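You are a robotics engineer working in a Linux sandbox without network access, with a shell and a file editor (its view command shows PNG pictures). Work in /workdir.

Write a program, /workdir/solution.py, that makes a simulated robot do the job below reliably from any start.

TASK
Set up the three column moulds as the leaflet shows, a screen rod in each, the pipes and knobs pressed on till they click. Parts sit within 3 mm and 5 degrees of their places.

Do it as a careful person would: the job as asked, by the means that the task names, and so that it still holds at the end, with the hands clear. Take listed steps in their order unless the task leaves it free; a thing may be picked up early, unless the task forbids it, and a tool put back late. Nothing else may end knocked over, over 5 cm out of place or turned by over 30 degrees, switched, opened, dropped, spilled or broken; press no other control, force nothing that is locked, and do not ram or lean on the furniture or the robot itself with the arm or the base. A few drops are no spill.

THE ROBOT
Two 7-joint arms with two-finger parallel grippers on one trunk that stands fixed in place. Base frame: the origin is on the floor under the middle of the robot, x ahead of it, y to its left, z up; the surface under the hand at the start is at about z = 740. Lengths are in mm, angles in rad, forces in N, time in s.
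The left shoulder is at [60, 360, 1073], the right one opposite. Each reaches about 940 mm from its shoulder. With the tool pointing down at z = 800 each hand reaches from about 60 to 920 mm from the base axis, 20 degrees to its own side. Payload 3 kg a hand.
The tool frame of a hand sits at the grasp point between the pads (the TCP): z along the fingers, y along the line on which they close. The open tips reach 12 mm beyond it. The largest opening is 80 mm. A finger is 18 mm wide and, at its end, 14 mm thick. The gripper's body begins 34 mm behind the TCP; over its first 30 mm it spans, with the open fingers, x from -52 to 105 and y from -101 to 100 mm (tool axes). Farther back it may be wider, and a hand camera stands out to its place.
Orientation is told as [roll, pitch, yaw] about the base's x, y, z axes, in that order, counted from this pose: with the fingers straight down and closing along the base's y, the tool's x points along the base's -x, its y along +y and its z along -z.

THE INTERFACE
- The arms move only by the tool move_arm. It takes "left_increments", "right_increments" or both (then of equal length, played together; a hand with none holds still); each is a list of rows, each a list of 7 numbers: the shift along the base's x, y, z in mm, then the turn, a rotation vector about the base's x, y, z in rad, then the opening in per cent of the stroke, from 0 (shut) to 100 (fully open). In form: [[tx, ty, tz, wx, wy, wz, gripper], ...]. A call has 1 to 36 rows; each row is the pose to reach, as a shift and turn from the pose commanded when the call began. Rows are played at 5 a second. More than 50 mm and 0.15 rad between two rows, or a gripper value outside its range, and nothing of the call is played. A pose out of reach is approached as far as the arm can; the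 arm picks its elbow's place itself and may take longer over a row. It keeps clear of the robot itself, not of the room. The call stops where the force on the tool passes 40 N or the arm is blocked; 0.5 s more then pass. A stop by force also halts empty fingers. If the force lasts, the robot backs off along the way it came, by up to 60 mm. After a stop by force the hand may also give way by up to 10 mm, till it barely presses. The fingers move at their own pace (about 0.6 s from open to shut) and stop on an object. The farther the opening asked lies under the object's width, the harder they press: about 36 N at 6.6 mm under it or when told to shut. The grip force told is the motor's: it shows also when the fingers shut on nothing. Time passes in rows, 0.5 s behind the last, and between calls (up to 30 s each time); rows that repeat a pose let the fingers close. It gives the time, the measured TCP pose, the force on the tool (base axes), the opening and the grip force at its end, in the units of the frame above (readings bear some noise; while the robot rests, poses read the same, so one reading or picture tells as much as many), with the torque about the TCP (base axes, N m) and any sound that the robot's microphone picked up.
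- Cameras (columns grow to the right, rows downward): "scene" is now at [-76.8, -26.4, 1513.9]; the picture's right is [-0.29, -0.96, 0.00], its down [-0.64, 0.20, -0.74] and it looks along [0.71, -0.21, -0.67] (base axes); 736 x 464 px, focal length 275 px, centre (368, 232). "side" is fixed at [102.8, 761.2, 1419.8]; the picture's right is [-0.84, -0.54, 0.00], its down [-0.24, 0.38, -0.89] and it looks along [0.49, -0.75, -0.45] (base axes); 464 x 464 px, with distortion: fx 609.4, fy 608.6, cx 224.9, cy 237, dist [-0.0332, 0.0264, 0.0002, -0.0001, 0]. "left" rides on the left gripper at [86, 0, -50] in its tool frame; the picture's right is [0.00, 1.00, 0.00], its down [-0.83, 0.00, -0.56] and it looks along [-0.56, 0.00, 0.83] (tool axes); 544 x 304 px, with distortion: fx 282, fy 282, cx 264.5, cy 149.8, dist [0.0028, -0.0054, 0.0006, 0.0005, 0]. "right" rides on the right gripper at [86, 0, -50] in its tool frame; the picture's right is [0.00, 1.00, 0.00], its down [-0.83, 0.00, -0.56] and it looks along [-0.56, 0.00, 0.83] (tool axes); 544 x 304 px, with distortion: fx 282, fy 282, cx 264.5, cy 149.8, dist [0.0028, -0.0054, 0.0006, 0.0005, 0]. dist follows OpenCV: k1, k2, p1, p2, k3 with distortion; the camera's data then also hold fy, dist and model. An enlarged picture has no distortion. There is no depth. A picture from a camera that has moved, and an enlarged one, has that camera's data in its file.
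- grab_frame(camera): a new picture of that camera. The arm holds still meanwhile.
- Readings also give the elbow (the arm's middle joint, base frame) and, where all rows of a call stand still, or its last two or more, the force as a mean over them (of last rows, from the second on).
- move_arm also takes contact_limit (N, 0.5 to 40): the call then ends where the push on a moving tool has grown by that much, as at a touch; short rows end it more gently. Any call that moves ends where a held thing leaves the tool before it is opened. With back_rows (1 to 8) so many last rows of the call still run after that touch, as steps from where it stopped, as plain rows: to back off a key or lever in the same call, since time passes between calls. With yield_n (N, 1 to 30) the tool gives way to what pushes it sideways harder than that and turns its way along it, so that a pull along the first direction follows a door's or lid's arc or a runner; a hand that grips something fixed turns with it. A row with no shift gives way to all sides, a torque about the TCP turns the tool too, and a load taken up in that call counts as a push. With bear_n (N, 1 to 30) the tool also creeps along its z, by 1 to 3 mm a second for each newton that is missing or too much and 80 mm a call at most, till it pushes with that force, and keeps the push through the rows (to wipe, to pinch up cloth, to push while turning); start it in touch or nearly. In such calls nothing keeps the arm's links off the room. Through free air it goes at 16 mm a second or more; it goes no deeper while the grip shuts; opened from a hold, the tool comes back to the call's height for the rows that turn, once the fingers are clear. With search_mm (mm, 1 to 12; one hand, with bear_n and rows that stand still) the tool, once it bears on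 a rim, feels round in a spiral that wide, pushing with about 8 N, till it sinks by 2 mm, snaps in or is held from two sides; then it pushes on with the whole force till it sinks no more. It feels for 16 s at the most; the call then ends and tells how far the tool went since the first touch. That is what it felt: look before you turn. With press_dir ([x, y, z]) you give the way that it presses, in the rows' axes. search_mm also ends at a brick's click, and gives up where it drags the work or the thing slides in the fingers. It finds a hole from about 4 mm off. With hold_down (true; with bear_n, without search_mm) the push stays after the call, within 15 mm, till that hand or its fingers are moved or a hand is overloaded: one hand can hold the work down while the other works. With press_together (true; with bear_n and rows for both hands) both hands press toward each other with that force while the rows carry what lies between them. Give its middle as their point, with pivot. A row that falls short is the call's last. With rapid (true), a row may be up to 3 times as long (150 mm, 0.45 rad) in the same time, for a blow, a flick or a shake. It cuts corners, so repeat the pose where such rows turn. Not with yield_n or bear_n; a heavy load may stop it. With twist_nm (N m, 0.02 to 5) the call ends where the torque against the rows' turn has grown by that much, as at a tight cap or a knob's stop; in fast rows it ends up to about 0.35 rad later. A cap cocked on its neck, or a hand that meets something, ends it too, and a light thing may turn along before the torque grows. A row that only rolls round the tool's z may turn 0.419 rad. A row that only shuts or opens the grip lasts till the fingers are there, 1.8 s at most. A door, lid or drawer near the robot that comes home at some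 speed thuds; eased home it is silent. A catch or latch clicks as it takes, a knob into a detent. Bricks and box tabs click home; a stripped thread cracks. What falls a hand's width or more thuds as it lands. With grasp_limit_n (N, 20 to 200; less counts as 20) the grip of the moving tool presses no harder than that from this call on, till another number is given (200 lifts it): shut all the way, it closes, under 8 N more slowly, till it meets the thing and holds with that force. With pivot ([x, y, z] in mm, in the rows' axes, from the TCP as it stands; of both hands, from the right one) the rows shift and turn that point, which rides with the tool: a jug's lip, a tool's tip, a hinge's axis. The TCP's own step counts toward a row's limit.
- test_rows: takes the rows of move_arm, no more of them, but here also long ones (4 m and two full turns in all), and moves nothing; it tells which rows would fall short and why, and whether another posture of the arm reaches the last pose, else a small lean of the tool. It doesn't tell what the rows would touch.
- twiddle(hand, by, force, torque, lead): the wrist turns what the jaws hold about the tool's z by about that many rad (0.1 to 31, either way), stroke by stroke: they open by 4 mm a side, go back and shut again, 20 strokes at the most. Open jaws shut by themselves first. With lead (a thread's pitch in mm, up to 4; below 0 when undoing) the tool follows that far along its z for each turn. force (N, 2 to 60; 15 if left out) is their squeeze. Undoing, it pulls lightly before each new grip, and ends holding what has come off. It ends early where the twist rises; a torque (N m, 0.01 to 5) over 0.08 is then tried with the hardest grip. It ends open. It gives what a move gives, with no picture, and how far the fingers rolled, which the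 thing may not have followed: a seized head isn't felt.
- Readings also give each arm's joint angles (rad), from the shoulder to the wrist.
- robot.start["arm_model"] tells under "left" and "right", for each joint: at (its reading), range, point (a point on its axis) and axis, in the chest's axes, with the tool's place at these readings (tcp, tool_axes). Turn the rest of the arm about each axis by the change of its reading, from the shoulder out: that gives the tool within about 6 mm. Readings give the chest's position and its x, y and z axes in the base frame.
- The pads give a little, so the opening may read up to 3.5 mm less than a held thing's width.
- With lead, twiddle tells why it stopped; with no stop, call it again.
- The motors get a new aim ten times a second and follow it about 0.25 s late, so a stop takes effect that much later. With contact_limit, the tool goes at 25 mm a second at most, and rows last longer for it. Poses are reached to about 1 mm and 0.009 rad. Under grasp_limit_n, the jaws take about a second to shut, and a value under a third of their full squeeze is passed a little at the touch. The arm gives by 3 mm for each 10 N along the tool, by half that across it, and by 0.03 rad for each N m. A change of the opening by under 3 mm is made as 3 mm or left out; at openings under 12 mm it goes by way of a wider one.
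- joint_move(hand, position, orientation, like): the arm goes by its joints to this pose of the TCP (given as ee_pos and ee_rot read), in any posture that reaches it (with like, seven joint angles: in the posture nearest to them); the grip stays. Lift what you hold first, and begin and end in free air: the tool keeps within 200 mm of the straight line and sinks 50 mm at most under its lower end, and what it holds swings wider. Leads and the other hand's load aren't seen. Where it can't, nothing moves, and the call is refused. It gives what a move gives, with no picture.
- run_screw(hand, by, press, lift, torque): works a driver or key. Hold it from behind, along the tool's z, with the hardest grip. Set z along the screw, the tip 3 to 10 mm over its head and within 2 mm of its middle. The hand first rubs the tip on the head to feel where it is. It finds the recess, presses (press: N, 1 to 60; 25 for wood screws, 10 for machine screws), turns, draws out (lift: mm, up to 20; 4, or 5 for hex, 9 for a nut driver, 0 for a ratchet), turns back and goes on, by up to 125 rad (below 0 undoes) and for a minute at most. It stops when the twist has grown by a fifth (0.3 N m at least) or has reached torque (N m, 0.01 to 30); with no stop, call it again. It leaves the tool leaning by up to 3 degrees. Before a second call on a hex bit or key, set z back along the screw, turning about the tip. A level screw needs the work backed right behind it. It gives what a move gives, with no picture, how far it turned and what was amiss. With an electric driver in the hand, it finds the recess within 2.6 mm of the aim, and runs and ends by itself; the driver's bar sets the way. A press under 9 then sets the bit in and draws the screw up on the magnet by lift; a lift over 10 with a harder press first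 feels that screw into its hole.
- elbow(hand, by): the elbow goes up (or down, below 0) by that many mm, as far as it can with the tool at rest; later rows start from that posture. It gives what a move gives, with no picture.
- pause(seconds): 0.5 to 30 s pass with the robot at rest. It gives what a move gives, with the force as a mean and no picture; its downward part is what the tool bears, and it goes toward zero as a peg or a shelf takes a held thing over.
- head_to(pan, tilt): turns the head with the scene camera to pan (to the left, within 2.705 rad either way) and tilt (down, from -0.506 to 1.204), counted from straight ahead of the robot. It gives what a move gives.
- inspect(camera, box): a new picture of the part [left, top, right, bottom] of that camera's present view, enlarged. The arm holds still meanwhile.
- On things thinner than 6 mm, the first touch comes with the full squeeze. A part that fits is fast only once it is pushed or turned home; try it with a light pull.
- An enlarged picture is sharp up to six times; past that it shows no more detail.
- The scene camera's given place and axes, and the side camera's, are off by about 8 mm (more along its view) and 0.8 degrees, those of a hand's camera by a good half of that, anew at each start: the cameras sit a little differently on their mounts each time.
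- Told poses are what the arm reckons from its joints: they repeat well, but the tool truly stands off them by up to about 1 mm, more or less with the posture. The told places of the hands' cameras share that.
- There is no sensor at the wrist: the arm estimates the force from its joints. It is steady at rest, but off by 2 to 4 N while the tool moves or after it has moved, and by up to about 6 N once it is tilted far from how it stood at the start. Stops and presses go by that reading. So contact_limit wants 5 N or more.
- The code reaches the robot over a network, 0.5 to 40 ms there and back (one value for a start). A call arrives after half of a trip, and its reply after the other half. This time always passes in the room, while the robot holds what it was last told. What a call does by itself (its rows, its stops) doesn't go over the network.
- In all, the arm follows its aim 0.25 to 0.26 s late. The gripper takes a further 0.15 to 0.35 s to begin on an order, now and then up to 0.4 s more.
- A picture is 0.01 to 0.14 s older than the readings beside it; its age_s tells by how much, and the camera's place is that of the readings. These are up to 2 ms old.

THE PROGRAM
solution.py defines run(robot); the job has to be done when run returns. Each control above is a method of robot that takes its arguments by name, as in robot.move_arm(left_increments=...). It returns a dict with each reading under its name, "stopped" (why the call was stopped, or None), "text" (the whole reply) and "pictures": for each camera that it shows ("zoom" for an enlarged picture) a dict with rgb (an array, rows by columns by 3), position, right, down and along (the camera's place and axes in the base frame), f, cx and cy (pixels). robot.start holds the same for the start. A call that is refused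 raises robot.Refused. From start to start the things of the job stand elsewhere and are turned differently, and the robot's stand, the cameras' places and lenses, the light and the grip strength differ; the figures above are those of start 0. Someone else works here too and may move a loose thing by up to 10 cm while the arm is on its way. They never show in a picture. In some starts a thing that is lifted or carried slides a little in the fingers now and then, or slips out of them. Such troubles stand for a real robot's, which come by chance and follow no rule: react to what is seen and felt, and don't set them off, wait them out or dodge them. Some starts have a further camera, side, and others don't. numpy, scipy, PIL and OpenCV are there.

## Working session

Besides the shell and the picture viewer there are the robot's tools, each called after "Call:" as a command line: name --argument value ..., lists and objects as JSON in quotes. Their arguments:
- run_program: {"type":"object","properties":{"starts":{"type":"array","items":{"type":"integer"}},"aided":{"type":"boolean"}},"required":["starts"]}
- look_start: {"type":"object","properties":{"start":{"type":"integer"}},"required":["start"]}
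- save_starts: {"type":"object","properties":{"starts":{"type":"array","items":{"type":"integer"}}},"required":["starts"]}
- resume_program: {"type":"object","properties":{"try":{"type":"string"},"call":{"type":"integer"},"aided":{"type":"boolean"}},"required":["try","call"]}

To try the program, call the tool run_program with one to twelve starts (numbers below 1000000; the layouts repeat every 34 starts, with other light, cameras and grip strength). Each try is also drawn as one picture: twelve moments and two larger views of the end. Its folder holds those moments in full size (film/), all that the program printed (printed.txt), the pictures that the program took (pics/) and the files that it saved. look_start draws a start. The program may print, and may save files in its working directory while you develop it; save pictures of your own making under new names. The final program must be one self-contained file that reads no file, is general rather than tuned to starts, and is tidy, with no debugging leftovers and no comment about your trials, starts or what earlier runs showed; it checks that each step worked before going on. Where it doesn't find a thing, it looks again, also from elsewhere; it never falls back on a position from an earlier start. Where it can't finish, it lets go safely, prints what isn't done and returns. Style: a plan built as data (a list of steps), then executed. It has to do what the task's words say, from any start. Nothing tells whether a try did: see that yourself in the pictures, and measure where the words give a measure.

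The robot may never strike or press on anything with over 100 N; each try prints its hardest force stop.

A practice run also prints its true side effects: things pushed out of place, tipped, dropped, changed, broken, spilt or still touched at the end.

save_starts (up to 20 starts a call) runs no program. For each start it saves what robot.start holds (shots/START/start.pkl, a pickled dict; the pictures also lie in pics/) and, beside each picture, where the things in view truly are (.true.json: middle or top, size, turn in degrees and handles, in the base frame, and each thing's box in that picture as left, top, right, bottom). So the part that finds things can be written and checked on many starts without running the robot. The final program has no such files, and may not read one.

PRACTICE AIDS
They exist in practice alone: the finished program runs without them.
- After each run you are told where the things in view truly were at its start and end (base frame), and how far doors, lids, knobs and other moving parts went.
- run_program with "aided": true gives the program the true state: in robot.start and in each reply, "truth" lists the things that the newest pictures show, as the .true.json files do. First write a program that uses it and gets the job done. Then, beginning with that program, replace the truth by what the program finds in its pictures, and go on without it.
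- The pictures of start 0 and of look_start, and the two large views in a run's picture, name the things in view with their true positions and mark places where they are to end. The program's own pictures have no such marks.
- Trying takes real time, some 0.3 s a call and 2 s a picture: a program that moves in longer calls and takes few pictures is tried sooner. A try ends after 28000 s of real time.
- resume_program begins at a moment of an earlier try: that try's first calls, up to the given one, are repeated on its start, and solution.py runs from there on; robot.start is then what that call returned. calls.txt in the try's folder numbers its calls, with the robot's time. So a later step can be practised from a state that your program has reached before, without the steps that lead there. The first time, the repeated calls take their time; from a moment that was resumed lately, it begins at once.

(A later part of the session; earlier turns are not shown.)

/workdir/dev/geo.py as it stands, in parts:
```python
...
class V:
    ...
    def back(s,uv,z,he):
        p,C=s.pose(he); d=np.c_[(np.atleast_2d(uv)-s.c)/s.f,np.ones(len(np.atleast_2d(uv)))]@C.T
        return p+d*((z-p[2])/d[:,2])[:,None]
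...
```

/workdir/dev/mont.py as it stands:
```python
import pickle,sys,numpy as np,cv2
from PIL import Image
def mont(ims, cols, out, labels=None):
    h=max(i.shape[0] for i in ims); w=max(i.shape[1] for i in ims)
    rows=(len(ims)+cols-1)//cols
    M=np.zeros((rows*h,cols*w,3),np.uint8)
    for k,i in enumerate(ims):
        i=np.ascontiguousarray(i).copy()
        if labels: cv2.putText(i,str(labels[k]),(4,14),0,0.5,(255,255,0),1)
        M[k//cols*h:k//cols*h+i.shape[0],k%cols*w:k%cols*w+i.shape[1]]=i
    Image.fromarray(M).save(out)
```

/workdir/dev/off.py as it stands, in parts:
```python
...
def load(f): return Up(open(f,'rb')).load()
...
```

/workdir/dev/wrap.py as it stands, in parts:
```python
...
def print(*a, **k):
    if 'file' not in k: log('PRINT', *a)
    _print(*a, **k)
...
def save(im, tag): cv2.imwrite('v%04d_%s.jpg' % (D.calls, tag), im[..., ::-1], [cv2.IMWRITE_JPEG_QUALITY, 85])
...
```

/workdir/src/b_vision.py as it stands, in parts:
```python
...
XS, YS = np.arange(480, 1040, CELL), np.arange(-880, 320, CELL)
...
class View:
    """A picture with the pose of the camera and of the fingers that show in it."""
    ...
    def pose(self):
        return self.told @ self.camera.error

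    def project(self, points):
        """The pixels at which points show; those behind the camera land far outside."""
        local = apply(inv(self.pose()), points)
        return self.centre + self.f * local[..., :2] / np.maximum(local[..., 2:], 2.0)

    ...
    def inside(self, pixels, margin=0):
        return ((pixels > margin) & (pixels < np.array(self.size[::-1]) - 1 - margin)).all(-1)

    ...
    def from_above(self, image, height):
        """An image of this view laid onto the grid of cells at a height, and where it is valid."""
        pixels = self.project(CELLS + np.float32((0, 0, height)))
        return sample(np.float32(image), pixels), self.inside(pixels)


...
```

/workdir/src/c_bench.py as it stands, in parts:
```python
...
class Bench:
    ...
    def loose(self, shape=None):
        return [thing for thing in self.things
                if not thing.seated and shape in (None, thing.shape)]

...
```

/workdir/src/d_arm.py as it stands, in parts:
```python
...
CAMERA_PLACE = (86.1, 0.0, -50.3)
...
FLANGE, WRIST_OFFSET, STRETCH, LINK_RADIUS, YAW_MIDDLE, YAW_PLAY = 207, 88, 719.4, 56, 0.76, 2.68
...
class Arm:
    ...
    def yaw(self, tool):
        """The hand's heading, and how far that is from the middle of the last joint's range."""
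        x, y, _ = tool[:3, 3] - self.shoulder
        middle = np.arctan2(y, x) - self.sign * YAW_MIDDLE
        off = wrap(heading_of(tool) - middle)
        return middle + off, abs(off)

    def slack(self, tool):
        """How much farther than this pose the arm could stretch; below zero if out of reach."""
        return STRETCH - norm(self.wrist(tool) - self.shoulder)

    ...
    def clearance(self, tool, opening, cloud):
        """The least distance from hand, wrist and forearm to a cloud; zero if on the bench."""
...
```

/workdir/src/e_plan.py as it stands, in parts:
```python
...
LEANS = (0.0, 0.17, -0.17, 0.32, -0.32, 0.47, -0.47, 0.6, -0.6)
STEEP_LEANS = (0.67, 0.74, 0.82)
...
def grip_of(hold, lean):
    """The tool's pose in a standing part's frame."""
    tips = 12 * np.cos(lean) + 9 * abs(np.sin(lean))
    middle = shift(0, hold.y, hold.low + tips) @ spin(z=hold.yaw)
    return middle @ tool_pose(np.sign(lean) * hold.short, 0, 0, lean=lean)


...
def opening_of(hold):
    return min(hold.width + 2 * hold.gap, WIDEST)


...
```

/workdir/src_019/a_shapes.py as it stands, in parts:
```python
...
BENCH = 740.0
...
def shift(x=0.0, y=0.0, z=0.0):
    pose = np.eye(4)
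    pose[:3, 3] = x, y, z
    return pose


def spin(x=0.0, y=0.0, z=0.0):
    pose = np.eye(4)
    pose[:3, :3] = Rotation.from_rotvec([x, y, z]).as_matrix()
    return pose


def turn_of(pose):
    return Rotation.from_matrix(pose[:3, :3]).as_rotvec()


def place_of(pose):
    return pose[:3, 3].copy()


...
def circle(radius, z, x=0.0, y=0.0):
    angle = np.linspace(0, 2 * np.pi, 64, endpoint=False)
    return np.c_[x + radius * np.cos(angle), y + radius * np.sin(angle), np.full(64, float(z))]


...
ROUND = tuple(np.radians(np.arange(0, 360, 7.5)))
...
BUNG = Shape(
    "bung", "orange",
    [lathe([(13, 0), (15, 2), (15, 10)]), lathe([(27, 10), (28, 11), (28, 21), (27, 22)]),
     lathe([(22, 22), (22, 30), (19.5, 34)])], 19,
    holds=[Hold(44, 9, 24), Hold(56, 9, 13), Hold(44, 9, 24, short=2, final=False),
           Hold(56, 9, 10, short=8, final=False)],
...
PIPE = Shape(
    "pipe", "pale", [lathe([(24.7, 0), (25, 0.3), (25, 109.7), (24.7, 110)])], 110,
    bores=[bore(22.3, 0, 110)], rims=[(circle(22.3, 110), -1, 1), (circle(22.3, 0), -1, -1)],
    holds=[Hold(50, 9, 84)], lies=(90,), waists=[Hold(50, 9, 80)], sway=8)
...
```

```bash
cd /workdir; for s in 42 51; do grep -B7 -A5 "! stop" runs/022_start$s/log.txt | cut -c1-220; echo; done; grep -B6 -A12 "shifted" runs/022_start38/log.txt | cut -c1-200 | head -70; tail -32 runs/022_start36/log.txt | grep -v "Not done" | cut -c1-200
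```

```text
 173   252    sight [-0.14 -0.03] 1.00 0.89 true[695.0, -316.0, 745.0] tilt 0 d=[-0.27 -0.5   0.  ]
 175   254    sight [0.29 0.16] 0.66 0.99 true[695.0, -316.0, 745.0] tilt 0 d=[ 0.03 -0.34  0.  ]
 177   257    lower True F [ 0.6 -0.1  2. ] tcp [ 698.8 -276.3  753.7] w 49.4
 178   258    held [ 0.  -0.  -0.4] [ 0. -5. -1.] w 29.3 grip 43.2
 180   263    inhand [-0.36  0.12  0.14] [ 0. 10. -1.] 0.51 1.00 true[671.0, -135.0, 777.0] tilt 0 d=[ 0.45 -0.78  0.54]
 182   266    lower True F [-0.5 -1.2  4.9] tcp [672.8 -95.7 753.9] w 29.3
 182   266    let go F [-0.5 -1.2  4.9] tcp [672.8 -95.7 753.9] w 29.3
 183   267       ! stopped in row 1 (right hand): the force on the tool passed its limit at 40 N (the reading []
 184   269 fetch right yoke [ 672. -136.] lean 0.00 hold 66 0.0 final cost 53
 186   273    sight [0.59 0.69] 0.71 0.76 true[673.0, -135.0, 745.0] tilt 0 d=[-0.41 -0.31  0.  ]
 188   275    sight [-0.08  0.24] 0.47 0.93 true[673.0, -135.0, 745.0] tilt 0 d=[-0.5  -0.06  0.  ]
 190   277    lower True F [ 0.4 -1.1  1.6] tcp [ 672.2 -134.7  754.9] w 79.9
 191   279    held [0.36 0.03 0.4 ] [ 2. -0.  2.] w 63.6 grip 42.9

 166   248    sight [-0.53  0.74] 1.00 0.87 true[705.0, -333.0, 745.0] tilt 0 d=[-0.06  0.61  0.  ]
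 168   251    sight [ 0.27 -0.26] 0.67 0.95 true[705.0, -333.0, 745.0] tilt 0 d=[0.21 0.35 0.  ]
 170   253    lower True F [0.3 0.5 1.2] tcp [ 703.3  -292.14  753.83] w 49.6
 171   255    held [ 0.08 -0.03  0.03] [-2.  2.  2.] w 29.6 grip 32.1
 173   260    inhand [0.32 0.52 0.33] [ 0. 11.  9.] 0.51 0.98 true[672.0, -279.0, 778.0] tilt 0 d=[ 0.41 -0.28 -0.45]
 175   262    lower True F [1.  0.4 1.8] tcp [ 672.2  -240.54  753.63] w 29.4
 175   262    let go F [1.  0.4 1.8] tcp [ 672.2  -240.54  753.63] w 29.4
 176   263       ! stopped in row 1 (right hand): the force on the tool passed its limit at 40 N (the reading []
 177   266 fetch right yoke [ 672. -280.] lean 0.00 hold 66 0.0 final cost 54
 179   269    sight [-0.25 -0.03] 0.72 0.74 true[673.0, -280.0, 745.0] tilt 0 d=[-1.25 -0.03  0.  ]
 181   271    sight [-0.02 -0.39] 0.63 0.86 true[673.0, -280.0, 745.0] tilt 0 d=[-1.27 -0.42  0.  ]
 183   274    lower True F [0.5 0.2 1.1] tcp [ 671.4  -280.64  754.33] w 80.0
 184   275    held [-0.13  0.04  0.03] [ 3.  5. -6.] w 63.8 grip 31.7

 290   440 fetch right knob [ 600.96 -243.33] lean 0.00 hold 23 0.0 final cost 8
 292   445    sight [ 0.67 -1.28] 1.00 0.87 true[603.0, -244.0, 751.0] tilt 0 d=[-1.37 -0.61  0.  ]
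 294   447    sight [1.05 0.93] 1.00 0.95 true[603.0, -244.0, 751.0] tilt 0 d=[-0.33  0.33  0.  ]
 296   450    lower True F [-0.2 -0.4 -0.1] tcp [ 602.55 -244.49  754.94] w 41.3
 297   452    held [-0.58  0.    0.04] [0. 0. 3.] w 21.3 grip 42.5
 299   455    inhand [ 9.94  1.1  -4.65] [  43. -347.  -12.] 0.28 0.81 true[823.0, -230.0, 965.0] tilt 0 d=[ 5.94  1.23 -5.72]
 299   455 PRINT Trying again, as the knob has shifted in the fingers.
 301   460    inhand [-0.06  0.01  0.6 ] [-1.  4.  1.] 0.26 0.91 true[669.0, -209.0, 803.0] tilt 20 d=[ 2.82  1.5  -7.19]
 303   462    lower True F [-0.6 -1.  -1. ] tcp [ 669.15 -209.29  759.44] w 21.3
 303   462    let go F [-0.6 -1.  -1. ] tcp [ 669.15 -209.29  759.44] w 21.3
 311   474    identify knob True [ 660.09 -212.79  751.  ] tilt 0 head 0 rate 0.89 3 true[661.0, -212.0, 751.0] tilt 0 d=[-0.91 -0.79  0.  ] cpu 1
 311   474 fetch right knob [ 660.09 -212.79] lean 0.00 hold 23 0.0 final cost 6
 313   477    sight [-0.05 -0.28] 1.00 0.81 true[661.0, -212.0, 751.0] tilt 0 d=[-0.96 -1.07  0.  ]
 315   479    sight [1.05 0.26] 1.00 0.92 true[661.0, -212.0, 751.0] tilt 0 d=[ 0.09 -0.81  0.  ]
 317   482    lower True F [-2.4 -0.2 -0.5] tcp [ 660.75 -212.59  755.14] w 41.1
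 318   483    held [-0.27  0.    0.14] [ 0. -5. -1.] w 21.8 grip 42.2
 320   487    inhand [ 0.11 -0.02  0.78] [-0.  0. -0.] 0.26 0.80 true[824.0, -230.0, 965.0] tilt 0 d=[-0.98  0.22  0.58]
 320   487    aim [-0.31 -1.31 -0.28] ['0.83 0.97']
 324   491    lined F [-1.  -0.9  0.6] foot [-0.27  0.17 15.05] tilt 2 w 21.8
--
 332   499 fetch right knob [ 597.46 -311.68] lean 0.00 hold 23 0.0 final cost 9
 334   501    sight [-0.47  0.61] 1.00 0.91 true[598.0, -311.0, 751.0] tilt 0 d=[-1.01 -0.07  0.  ]
 336   504    sight [1.33 0.84] 1.00 0.97 true[598.0, -311.0, 751.0] tilt 0 d=[0.32 0.77 0.  ]
 338   506    lower True F [-1.7  0.1  0.6] tcp [ 597.75 -310.09  754.64] w 40.8
 339   508    held [-0.13 -0.03 -0.36] [-2.  2.  4.] w 21.8 grip 41.8
 341   512    inhand [2.4  0.29 1.17] [  20. -154.   -1.] 0.27 0.73 true[823.0, -310.0, 965.0] tilt 0 d=[-0.01  0.15  0.04]
 341   512 PRINT Trying again, as the knob has shifted in the fingers.
 343   515    inhand [ 0.27 -0.12 -0.27] [ -1. -14.  -1.] 0.25 0.81 true[696.0, -352.0, 797.0] tilt 9 d=[-0.3   0.63  0.07]
 346   519    lower True F [-1.1  0.5  3.8] tcp [ 695.95 -352.39  756.24] w 21.8
 346   519    let go F [-1.1  0.5  3.8] tcp [ 695.95 -352.39  756.24] w 21.8
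 354   530    identify knob True [ 693.56 -353.2   751.  ] tilt 0 head 0 rate 0.94 3 true[695.0, -353.0, 751.0] tilt 0 d=[-1.44 -0.2   0.  ] cpu 1
 354   530 fetch right knob [ 693.56 -353.2 ] lean 0.00 hold 23 0.0 final cost 6
 356   533    sight [ 0.05 -0.23] 1.00 0.81 true[695.0, -353.0, 751.0] tilt 0 d=[-1.39 -0.43  0.  ]
 358   535    sight [1.18 0.16] 1.00 0.90 true[695.0, -353.0, 751.0] tilt 0 d=[-0.2  -0.27  0.  ]
 360   538    lower True F [-1.5 -1.   0.2] tcp [ 694.75 -353.19  755.04] w 40.8
 361   540    held [-0.05  0.    0.04] [ 0. -5. -2.] w 21.8 grip 42.3
 363   543    inhand [2.46 0.26 0.98] [  19. -155.   -1.] 0.26 0.73 true[823.0, -310.0, 964.0] tilt 0 d=[0.27 0.47 0.34]
 363   543 PRINT Trying again, as the knob has shifted in the fingers.
 365   546    inhand [ 0.17 -0.16 -1.3 ] [ -1. -15.  -1.] 0.26 0.81 true[695.0, -352.0, 796.0] tilt 9 d=[ 0.86  0.42 -0.95]
 368   550    lower True F [-0.3  0.   1.9] tcp [ 695.35 -352.19  756.24] w 21.8
 368   550    let go F [-0.3  0.   1.9] tcp [ 695.35 -352.19  756.24] w 21.8
 376   560    identify knob True [ 693.17 -352.74  751.  ] tilt 0 head 0 rate 0.90 3 true[694.0, -352.0, 751.0] tilt 0 d=[-0.83 -0.74  0.  ] cpu 1
 376   560 fetch right knob [ 693.17 -352.74] lean 0.00 hold 23 0.0 final cost 6
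 378   564    sight [-0.08 -0.32] 1.00 0.80 true[694.0, -352.0, 751.0] tilt 0 d=[-0.91 -1.07  0.  ]
 380   566    sight [1.12 0.  ] 1.00 0.96 true[694.0, -352.0, 751.0] tilt 0 d=[ 0.21 -1.06  0.  ]
 382   569    lower True F [-0.4 -0.8 -1.2] tcp [ 694.55 -352.79  755.24] w 40.8
 383   570    held [0.24 0.04 0.14] [ 3.  4. -0.] w 21.8 grip 41.7
 385   574    inhand [ 0.07 -0.02  0.36] [ 0. -1.  0.] 0.26 0.73 true[823.0, -310.0, 964.0] tilt 1 d=[-0.44  0.19  0.06]
 385   574    aim [ 0.91 -0.33 -0.24] ['0.83 0.97']
 389   578    lined F [-0.8 -1.   0.2] foot [ 0.18 -0.05 15.8 ] tilt 3 w 21.8
  58    99 fetch right pipe [753.97 -94.64] lean 0.00 hold 50 0.0 [648. -88.] cost 134
  60   108    sight [-0.67  0.29] 0.98 0.92 true[754.0, -95.0, 795.0] tilt 0 d=[-0.7   0.66  0.  ]
  62   109    sight [-0.36 -0.15] 0.95 0.91 true[754.0, -95.0, 795.0] tilt 0 d=[-1.06  0.51  0.  ]
  64   112    lower True F [ 0.3 -1.2  0.2] tcp [753.5 -95.2 835.9] w 68.5
  65   114    held [ 0.45  0.   -0.2 ] [-0.  1. -0.] w 49.6 grip 37.3
  67   118    inhand [0.07 0.57 0.77] [ 5. -4. -9.] 0.59 0.92 true[649.0, -87.0, 846.0] tilt 0 d=[-0.82 -0.12  0.06]
  69   121    lower True F [-0.8 -0.9  5.7] tcp [648.4 -88.7 836. ] w 49.6
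  69   121    let go F [-0.8 -0.9  5.7] tcp [648.4 -88.7 836. ] w 49.6
  71   125 fetch right bung [837.84  -2.82] lean 0.47 hold 44 0.0 final cost 69
  73   130    sight [-0.21 -0.4 ] 1.00 1.00 true[839.0, -3.0, 757.0] tilt 0 d=[-1.37 -0.22  0.  ]
  75   132    sight [0. 0.] 1.00 0.00 true[852.0, 64.0, 757.0] tilt 0 d=[-14.37 -67.22   0.  ]
  75   132 PRINT Trying again, as a part is not where it was.
  75   132    missing ['bung']
  78   140    suspects bung ['[857.89  95.19 757.  ] 0 (1.00 0.93)'] cpu 1
  84   147    identify bung True [857.47  95.26 757.05] tilt 0 head -105 rate 0.79 3 true[858.0, 95.0, 757.0] tilt 0 d=[-0.53  0.26  0.05] cpu 3
  84   147    still missing [] after 1 views
  84   147 PRINT Giving up, as no bung was found within reach.
  85   155 PRINT END placed 2 real 299 s cpu 32
```

View /workdir/runs/022_start44/film.png

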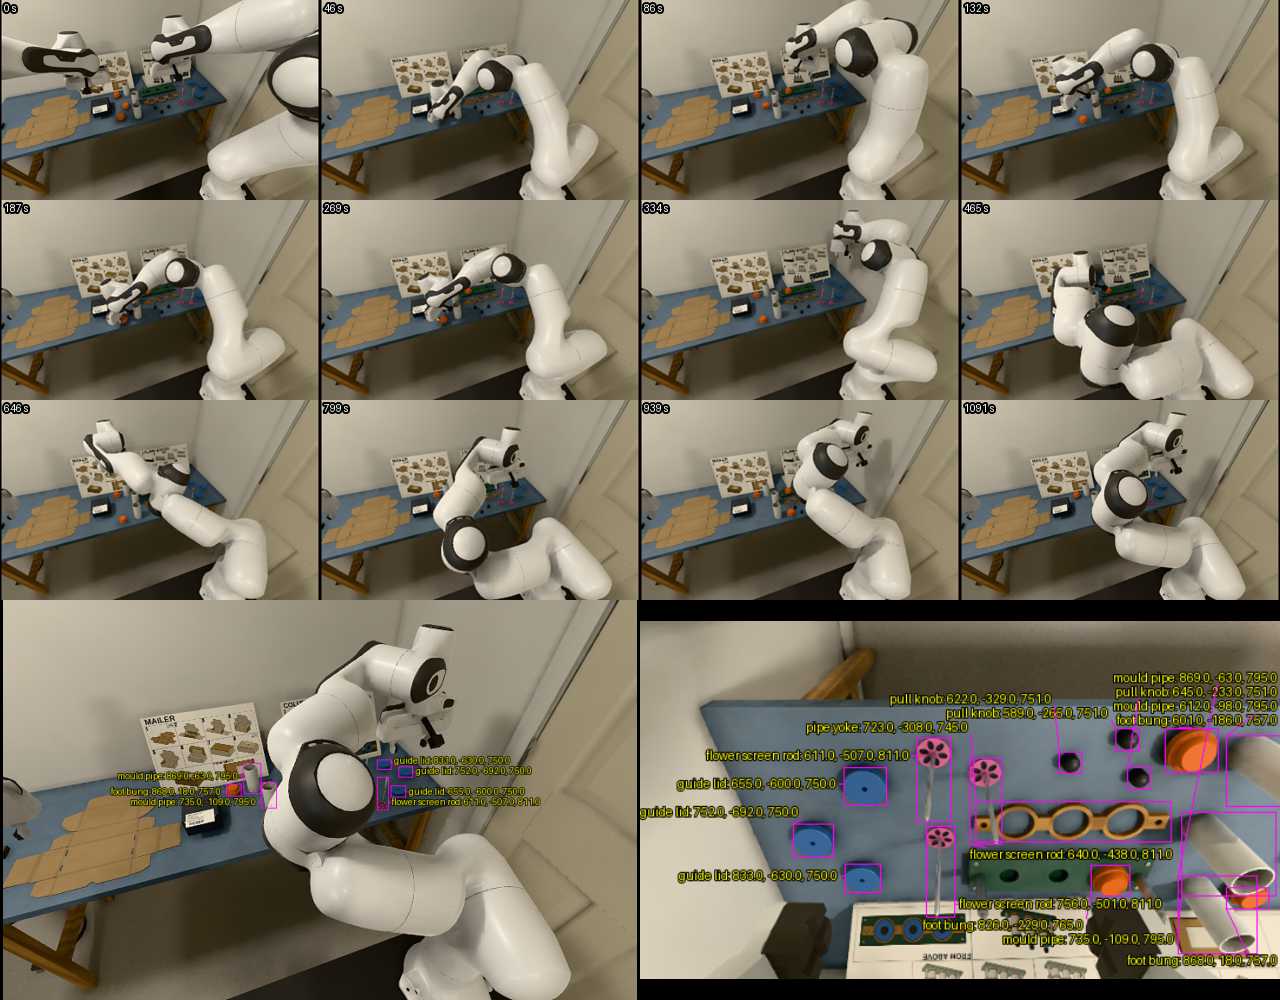

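```bash
cd /workdir; for f in runs/0{08,09,10,11,12,13,22}_*/log.txt; do [ -f $f ] && awk -v f=$(basename $(dirname $f)) '/== STEP/{st=$5" "$6} /held \[/{tg=$2} /NOGRIP/{print f, "step",st,"dt",$2-tg,$0} /not where/{print f,"step",st,"MOVED"} /! stopped.*force on/{print f,"step",st,"STOP"}' $f; done | grep -v "start44.*STOP" | cut -c1-170; ls runs/022_start38/ | grep -E "v0(29|30|32|34|36|38)"; ls runs/022_start38/pics | tail -60 | grep png | tr '\n' ' '
```

```text
010_start0 step 2 bung MOVED
010_start2 step 2 bung dt 3   65   101    NOGRIP F [-1.7  1.7  0.7] tcp [835.5 -90.5 936.2] w 13.3
010_start2 step 2 bung dt 6   66   104    NOGRIP F [-0.5  1.   2.2] tcp [ 499.8 -479.7 1079.9] w 0.0
011_start0 step 1 bung MOVED
011_start7 step 6 yoke MOVED
011_start8 step 0 bung MOVED
011_start8 step 0 bung MOVED
011_start8 step 0 bung MOVED
011_start8 step 0 bung MOVED
011_start8 step 0 bung MOVED
011_start8 step 0 bung MOVED
011_start8 step 0 bung MOVED
011_start8 step 0 bung MOVED
012_start1 step 1 bung dt 3   48    74    NOGRIP F [1.2 0.8 0.2] tcp [747.  -38.2 935.6] w 0.0
012_start1 step 12 lid dt 1  309   466    NOGRIP F [-0.4 -1.4  0.7] tcp [ 840.3 -606.   828.4] w 0.2
012_start10 step 2 bung dt 2   87   143    NOGRIP F [2.8 0.4 3.6] tcp [597.5  30.8 924.3] w 0.0
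012_start10 step 3 pipe dt 1  114   182    NOGRIP F [ 2.8 -0.6  1.1] tcp [610.1 -97.6 908.6] w 37.7
012_start11 step 9 rod MOVED
012_start11 step 14 knob MOVED
012_start2 step 2 bung dt 2   78   121    NOGRIP F [ 1.1  0.9 -0.5] tcp [838.4  -2.5 889.6] w 0.0
022_start36 step 2 bung MOVED
022_start42 step 2 bung MOVED
022_start42 step 6 yoke STOP
022_start44 step 0 bung dt 7   34    53    NOGRIP F [-1.1 -0.4  0.8] foot [-0.26 -0.4  19.99] tilt 8 w 27.3
022_start44 step 0 bung MOVED
022_start48 step 1 bung MOVED
022_start48 step 9 rod MOVED
022_start49 step 10 lid dt 3  250   380    NOGRIP F [0.8 0.1 0.9] tcp [ 669.2  -526.    952.13] w 11.7
022_start50 step 3 pipe dt 2  119   206    NOGRIP F [-1.1 -0.5 -0.4] tcp [ 712.3 -102.9  917.8] w 39.6
022_start51 step 6 yoke STOP
022_start52 step 1 bung MOVED
v0290_seat.jpg
v0292_sight.jpg
v0320_aim.jpg
v0385_aim.jpg
339_zoom.png 345_zoom.png 347_zoom.png 349_zoom.png 352_right.png 354_right.png 359_zoom.png 371_zoom.png 373_right.png 376_right.png 381_zoom.png 383_zoom.png 390_zoom.png 392_zoom.png 394_zoom.png 397_right.png 399_right.png 404_zoom.png 406_zoom.png 413_zoom.png 415_zoom.png 417_zoom.png 420_right.png 422_right.png 427_zoom.png 439_zoom.png 441_right.png 443_right.png 449_zoom.png 461_zoom.png 
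```

View /workdir/runs/022_start36/v0078_susp.jpg

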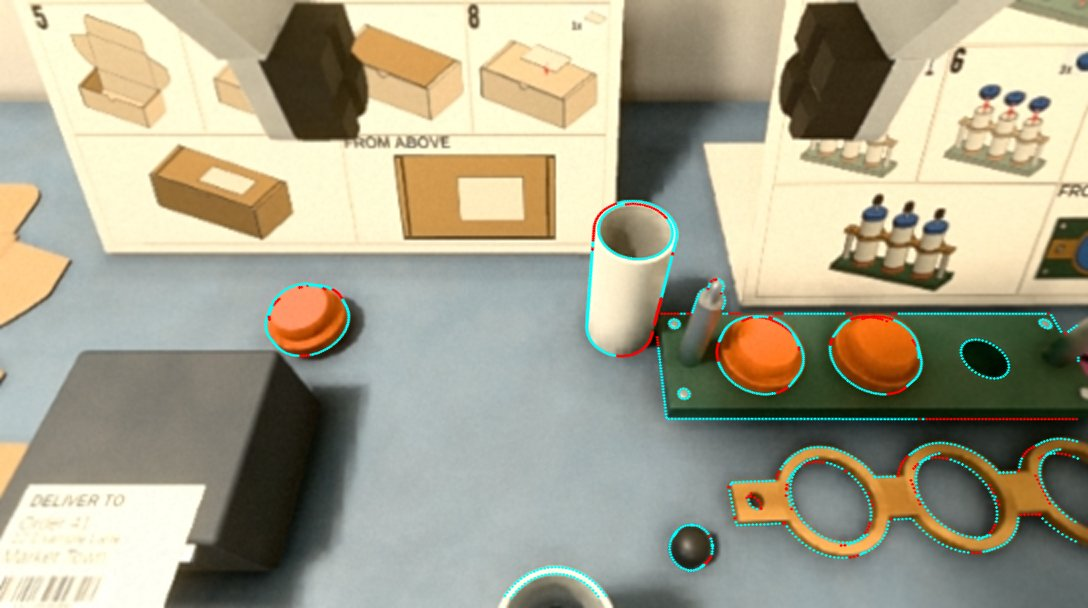

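```bash
cd /workdir; cat > /tmp/w3.py <<'E'
exec(open('dev/off.py').read())
fs=sorted(glob.glob('runs/022_start36/state_*.pkl')); j=load(fs[-1]); b=j.bench
bung=b.loose(BUNG)[0]; bung.pose=shift(857.5,95.3,740)
for p in b.loose(PIPE):
    if abs(p.pose[0,3]-754)<5: p.pose=shift(649,-88,740)
c=b.clutter; box=c[(c[:,2]>800)&(c[:,2]<815)&(c[:,0]<880)&(c[:,1]>-700)]
print('box',box.min(0),box.max(0)); print('back',b.back[[440,460,480,500,520]],YS[[440,460,480,500,520]])
cloud=b.cloud([bung]); near=cloud[norm(cloud[:,:2]-(858,95),axis=1)<400]
R=[]
for arm in j.arms:
  for hold in BUNG.holds:
    for lean in LEANS+STEEP_LEANS:
      for turn in ROUND:
        tool=bung.pose@spin(z=turn)@grip_of(hold,lean)
        if arm.slack(tool)>0 and arm.yaw(tool)[1]<YAW_PLAY: R.append((round(arm.clearance(tool,opening_of(hold),near),1),arm.side,hold.width,hold.short,lean,round(turn,2),round(arm.slack(tool))))
R.sort(reverse=True); print(len(R)); [print(r) for r in R[:12]]
im=np.zeros((len(XS),len(YS)),np.uint8)
for p in cloud[np.argsort(cloud[:,2])]:
    i,k=int((p[0]-XS[0])/2),int((p[1]-YS[0])/2)
    cv2.circle(im,(k,i),2,int(min(255,40+2*(p[2]-740))),-1)
cv2.circle(im,(int((95+880)/2),int((858-480)/2)),14,255,1)
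cv2.imwrite('/tmp/m.png',cv2.resize(im[::-1,::-1],None,fx=2,fy=2,interpolation=cv2.INTER_NEAREST))
E
python /tmp/w3.py; python - <<'E'
import json,glob
for f in glob.glob('/workdir/shots/2/pics/*.true.json'):
    print(f,[ (t['name'],t['centre'],t['size']) for t in json.load(open(f))['things'] if t['name'].split()[-1] not in 'bung rod lid yoke pipe knob'.split()])
from PIL import Image
import numpy as np
ims=[Image.open('/workdir/runs/022_start38/pics/%s_zoom.png'%n).rotate(180) for n in ('359','381','404','427','449')]+[Image.open('/workdir/runs/022_start38/v0385_aim.jpg')]
print([i.size for i in ims])
o=Image.new('RGB',(1500,560))
for k,i in enumerate(ims): o.paste(i.resize((500,280)),((k%3)*500,(k//3)*280))
o.save('/tmp/k.png')
E
```

```text
box [664.  40. 804.] [800. 192. 812.]
back [928. 928. 928. 928. 928.] [  0.  40.  80. 120. 160.]
418
(np.float64(0.0), 'left', 56, 8, 0.82, np.float64(3.93), 2)
(np.float64(0.0), 'left', 56, 8, 0.74, np.float64(3.93), 1)
(np.float64(0.0), 'left', 56, 8, 0.74, np.float64(3.8), 15)
(np.float64(0.0), 'left', 56, 8, 0.74, np.float64(2.75), 56)
(np.float64(0.0), 'left', 56, 8, 0.74, np.float64(2.62), 55)
(np.float64(0.0), 'left', 56, 8, 0.67, np.float64(3.8), 13)
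(np.float64(0.0), 'left', 56, 8, 0.67, np.float64(3.67), 24)
(np.float64(0.0), 'left', 56, 8, 0.67, np.float64(3.53), 34)
(np.float64(0.0), 'left', 56, 8, 0.67, np.float64(3.01), 53)
(np.float64(0.0), 'left', 56, 8, 0.67, np.float64(2.88), 54)
(np.float64(0.0), 'left', 56, 8, 0.67, np.float64(2.75), 53)
(np.float64(0.0), 'left', 56, 8, 0.67, np.float64(2.62), 52)
/workdir/shots/2/pics/000_side.true.json []
/workdir/shots/2/pics/000_scene.true.json []
/workdir/shots/2/pics/000_right.true.json []
/workdir/shots/2/pics/000_left.true.json []
[(544, 307), (544, 307), (544, 307), (544, 307), (544, 307), (1088, 614)]
```

View /tmp/m.png

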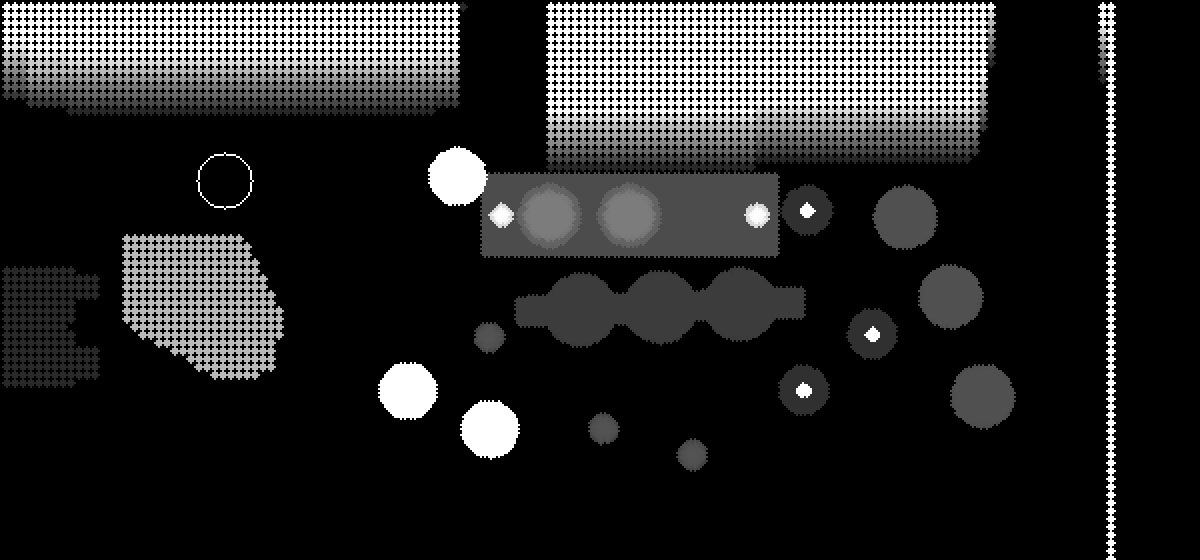

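View /tmp/k.png

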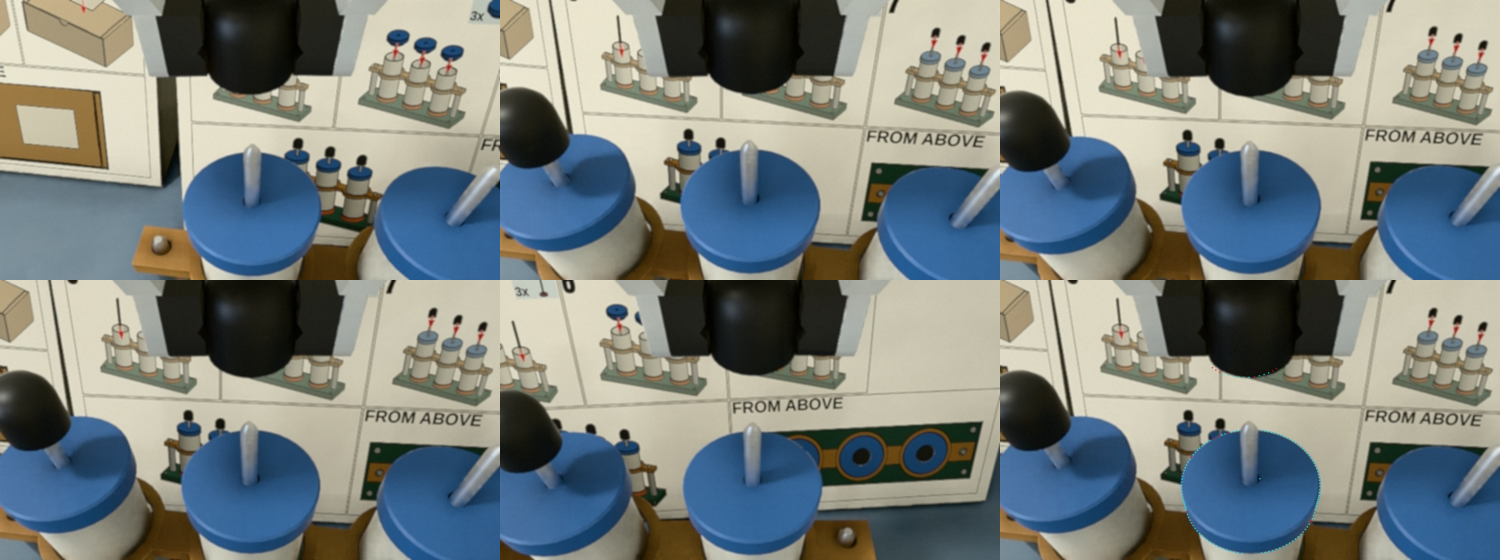

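```bash
cd /workdir; cat > /tmp/w4.py <<'E'
exec(open('dev/off.py').read())
import json
from PIL import Image
d='runs/022_start36/'
j=load(sorted(glob.glob(d+'state_*.pkl'))[-1]); arm=j.right
mount=shift(*CAMERA_PLACE)@spin(y=-0.596)@spin(z=np.pi/2)
def pic(f):
    p=json.load(open(f)); p['rgb']=np.array(Image.open(f[:-5]+'.png').convert('RGB'))
    ax=np.column_stack([p[n] for n in ('right','down','along')])
    return View(arm.camera,p,shift(*p['position'])@spin(*turn_of(ax))@inv(mount),80)
fs=sorted(glob.glob(d+'pics/*_right.json'))[1:]
V=[(f,pic(f)) for f in fs]
V=[(f,v) for f,v in V if v.inside(v.project(np.array([[800,70,810.],[700,170,810]])),5).all()]
print([(f[-14:],place_of(v.pose())) for f,v in V])
rows=[]
for h in (60,66,72):
    r=[]
    for f,v in V[:4]:
        im,ok=v.from_above(v.rgb,BENCH+h); im=np.uint8(im[80:200,430:550][::-1,::-1]); im=cv2.resize(im,None,fx=3,fy=3,interpolation=cv2.INTER_CUBIC)
        for x in (700,750,800,850): cv2.line(im,(0,int((878-x)*1.5+1)),(8,int((878-x)*1.5+1)),(255,0,0))
        for y in (0,50,100,150,200): cv2.line(im,(int((218-y)*1.5+1),0),(int((218-y)*1.5+1),8),(255,0,0))
        r.append(im)
    rows.append(np.hstack(r))
cv2.imwrite('/tmp/m.png',np.vstack(rows)[...,::-1])
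E
python /tmp/w4.py; python -c "
from PIL import Image
i=Image.open('/workdir/runs/022_start38/v0385_aim.jpg').crop((400,80,700,260)).resize((1200,720),Image.BICUBIC); i.save('/tmp/k.png')"
```

```text
[('023_right.json', array([ 489.11,  -60.39, 1114.85])), ('025_right.json', array([ 539.22,  119.42, 1105.15])), ('027_right.json', array([ 629.31,  -90.79, 1104.85])), ('030_right.json', array([546.26, -37.4 , 936.93])), ('096_right.json', array([ 629.42,  -90.9 , 1105.06]))]
```

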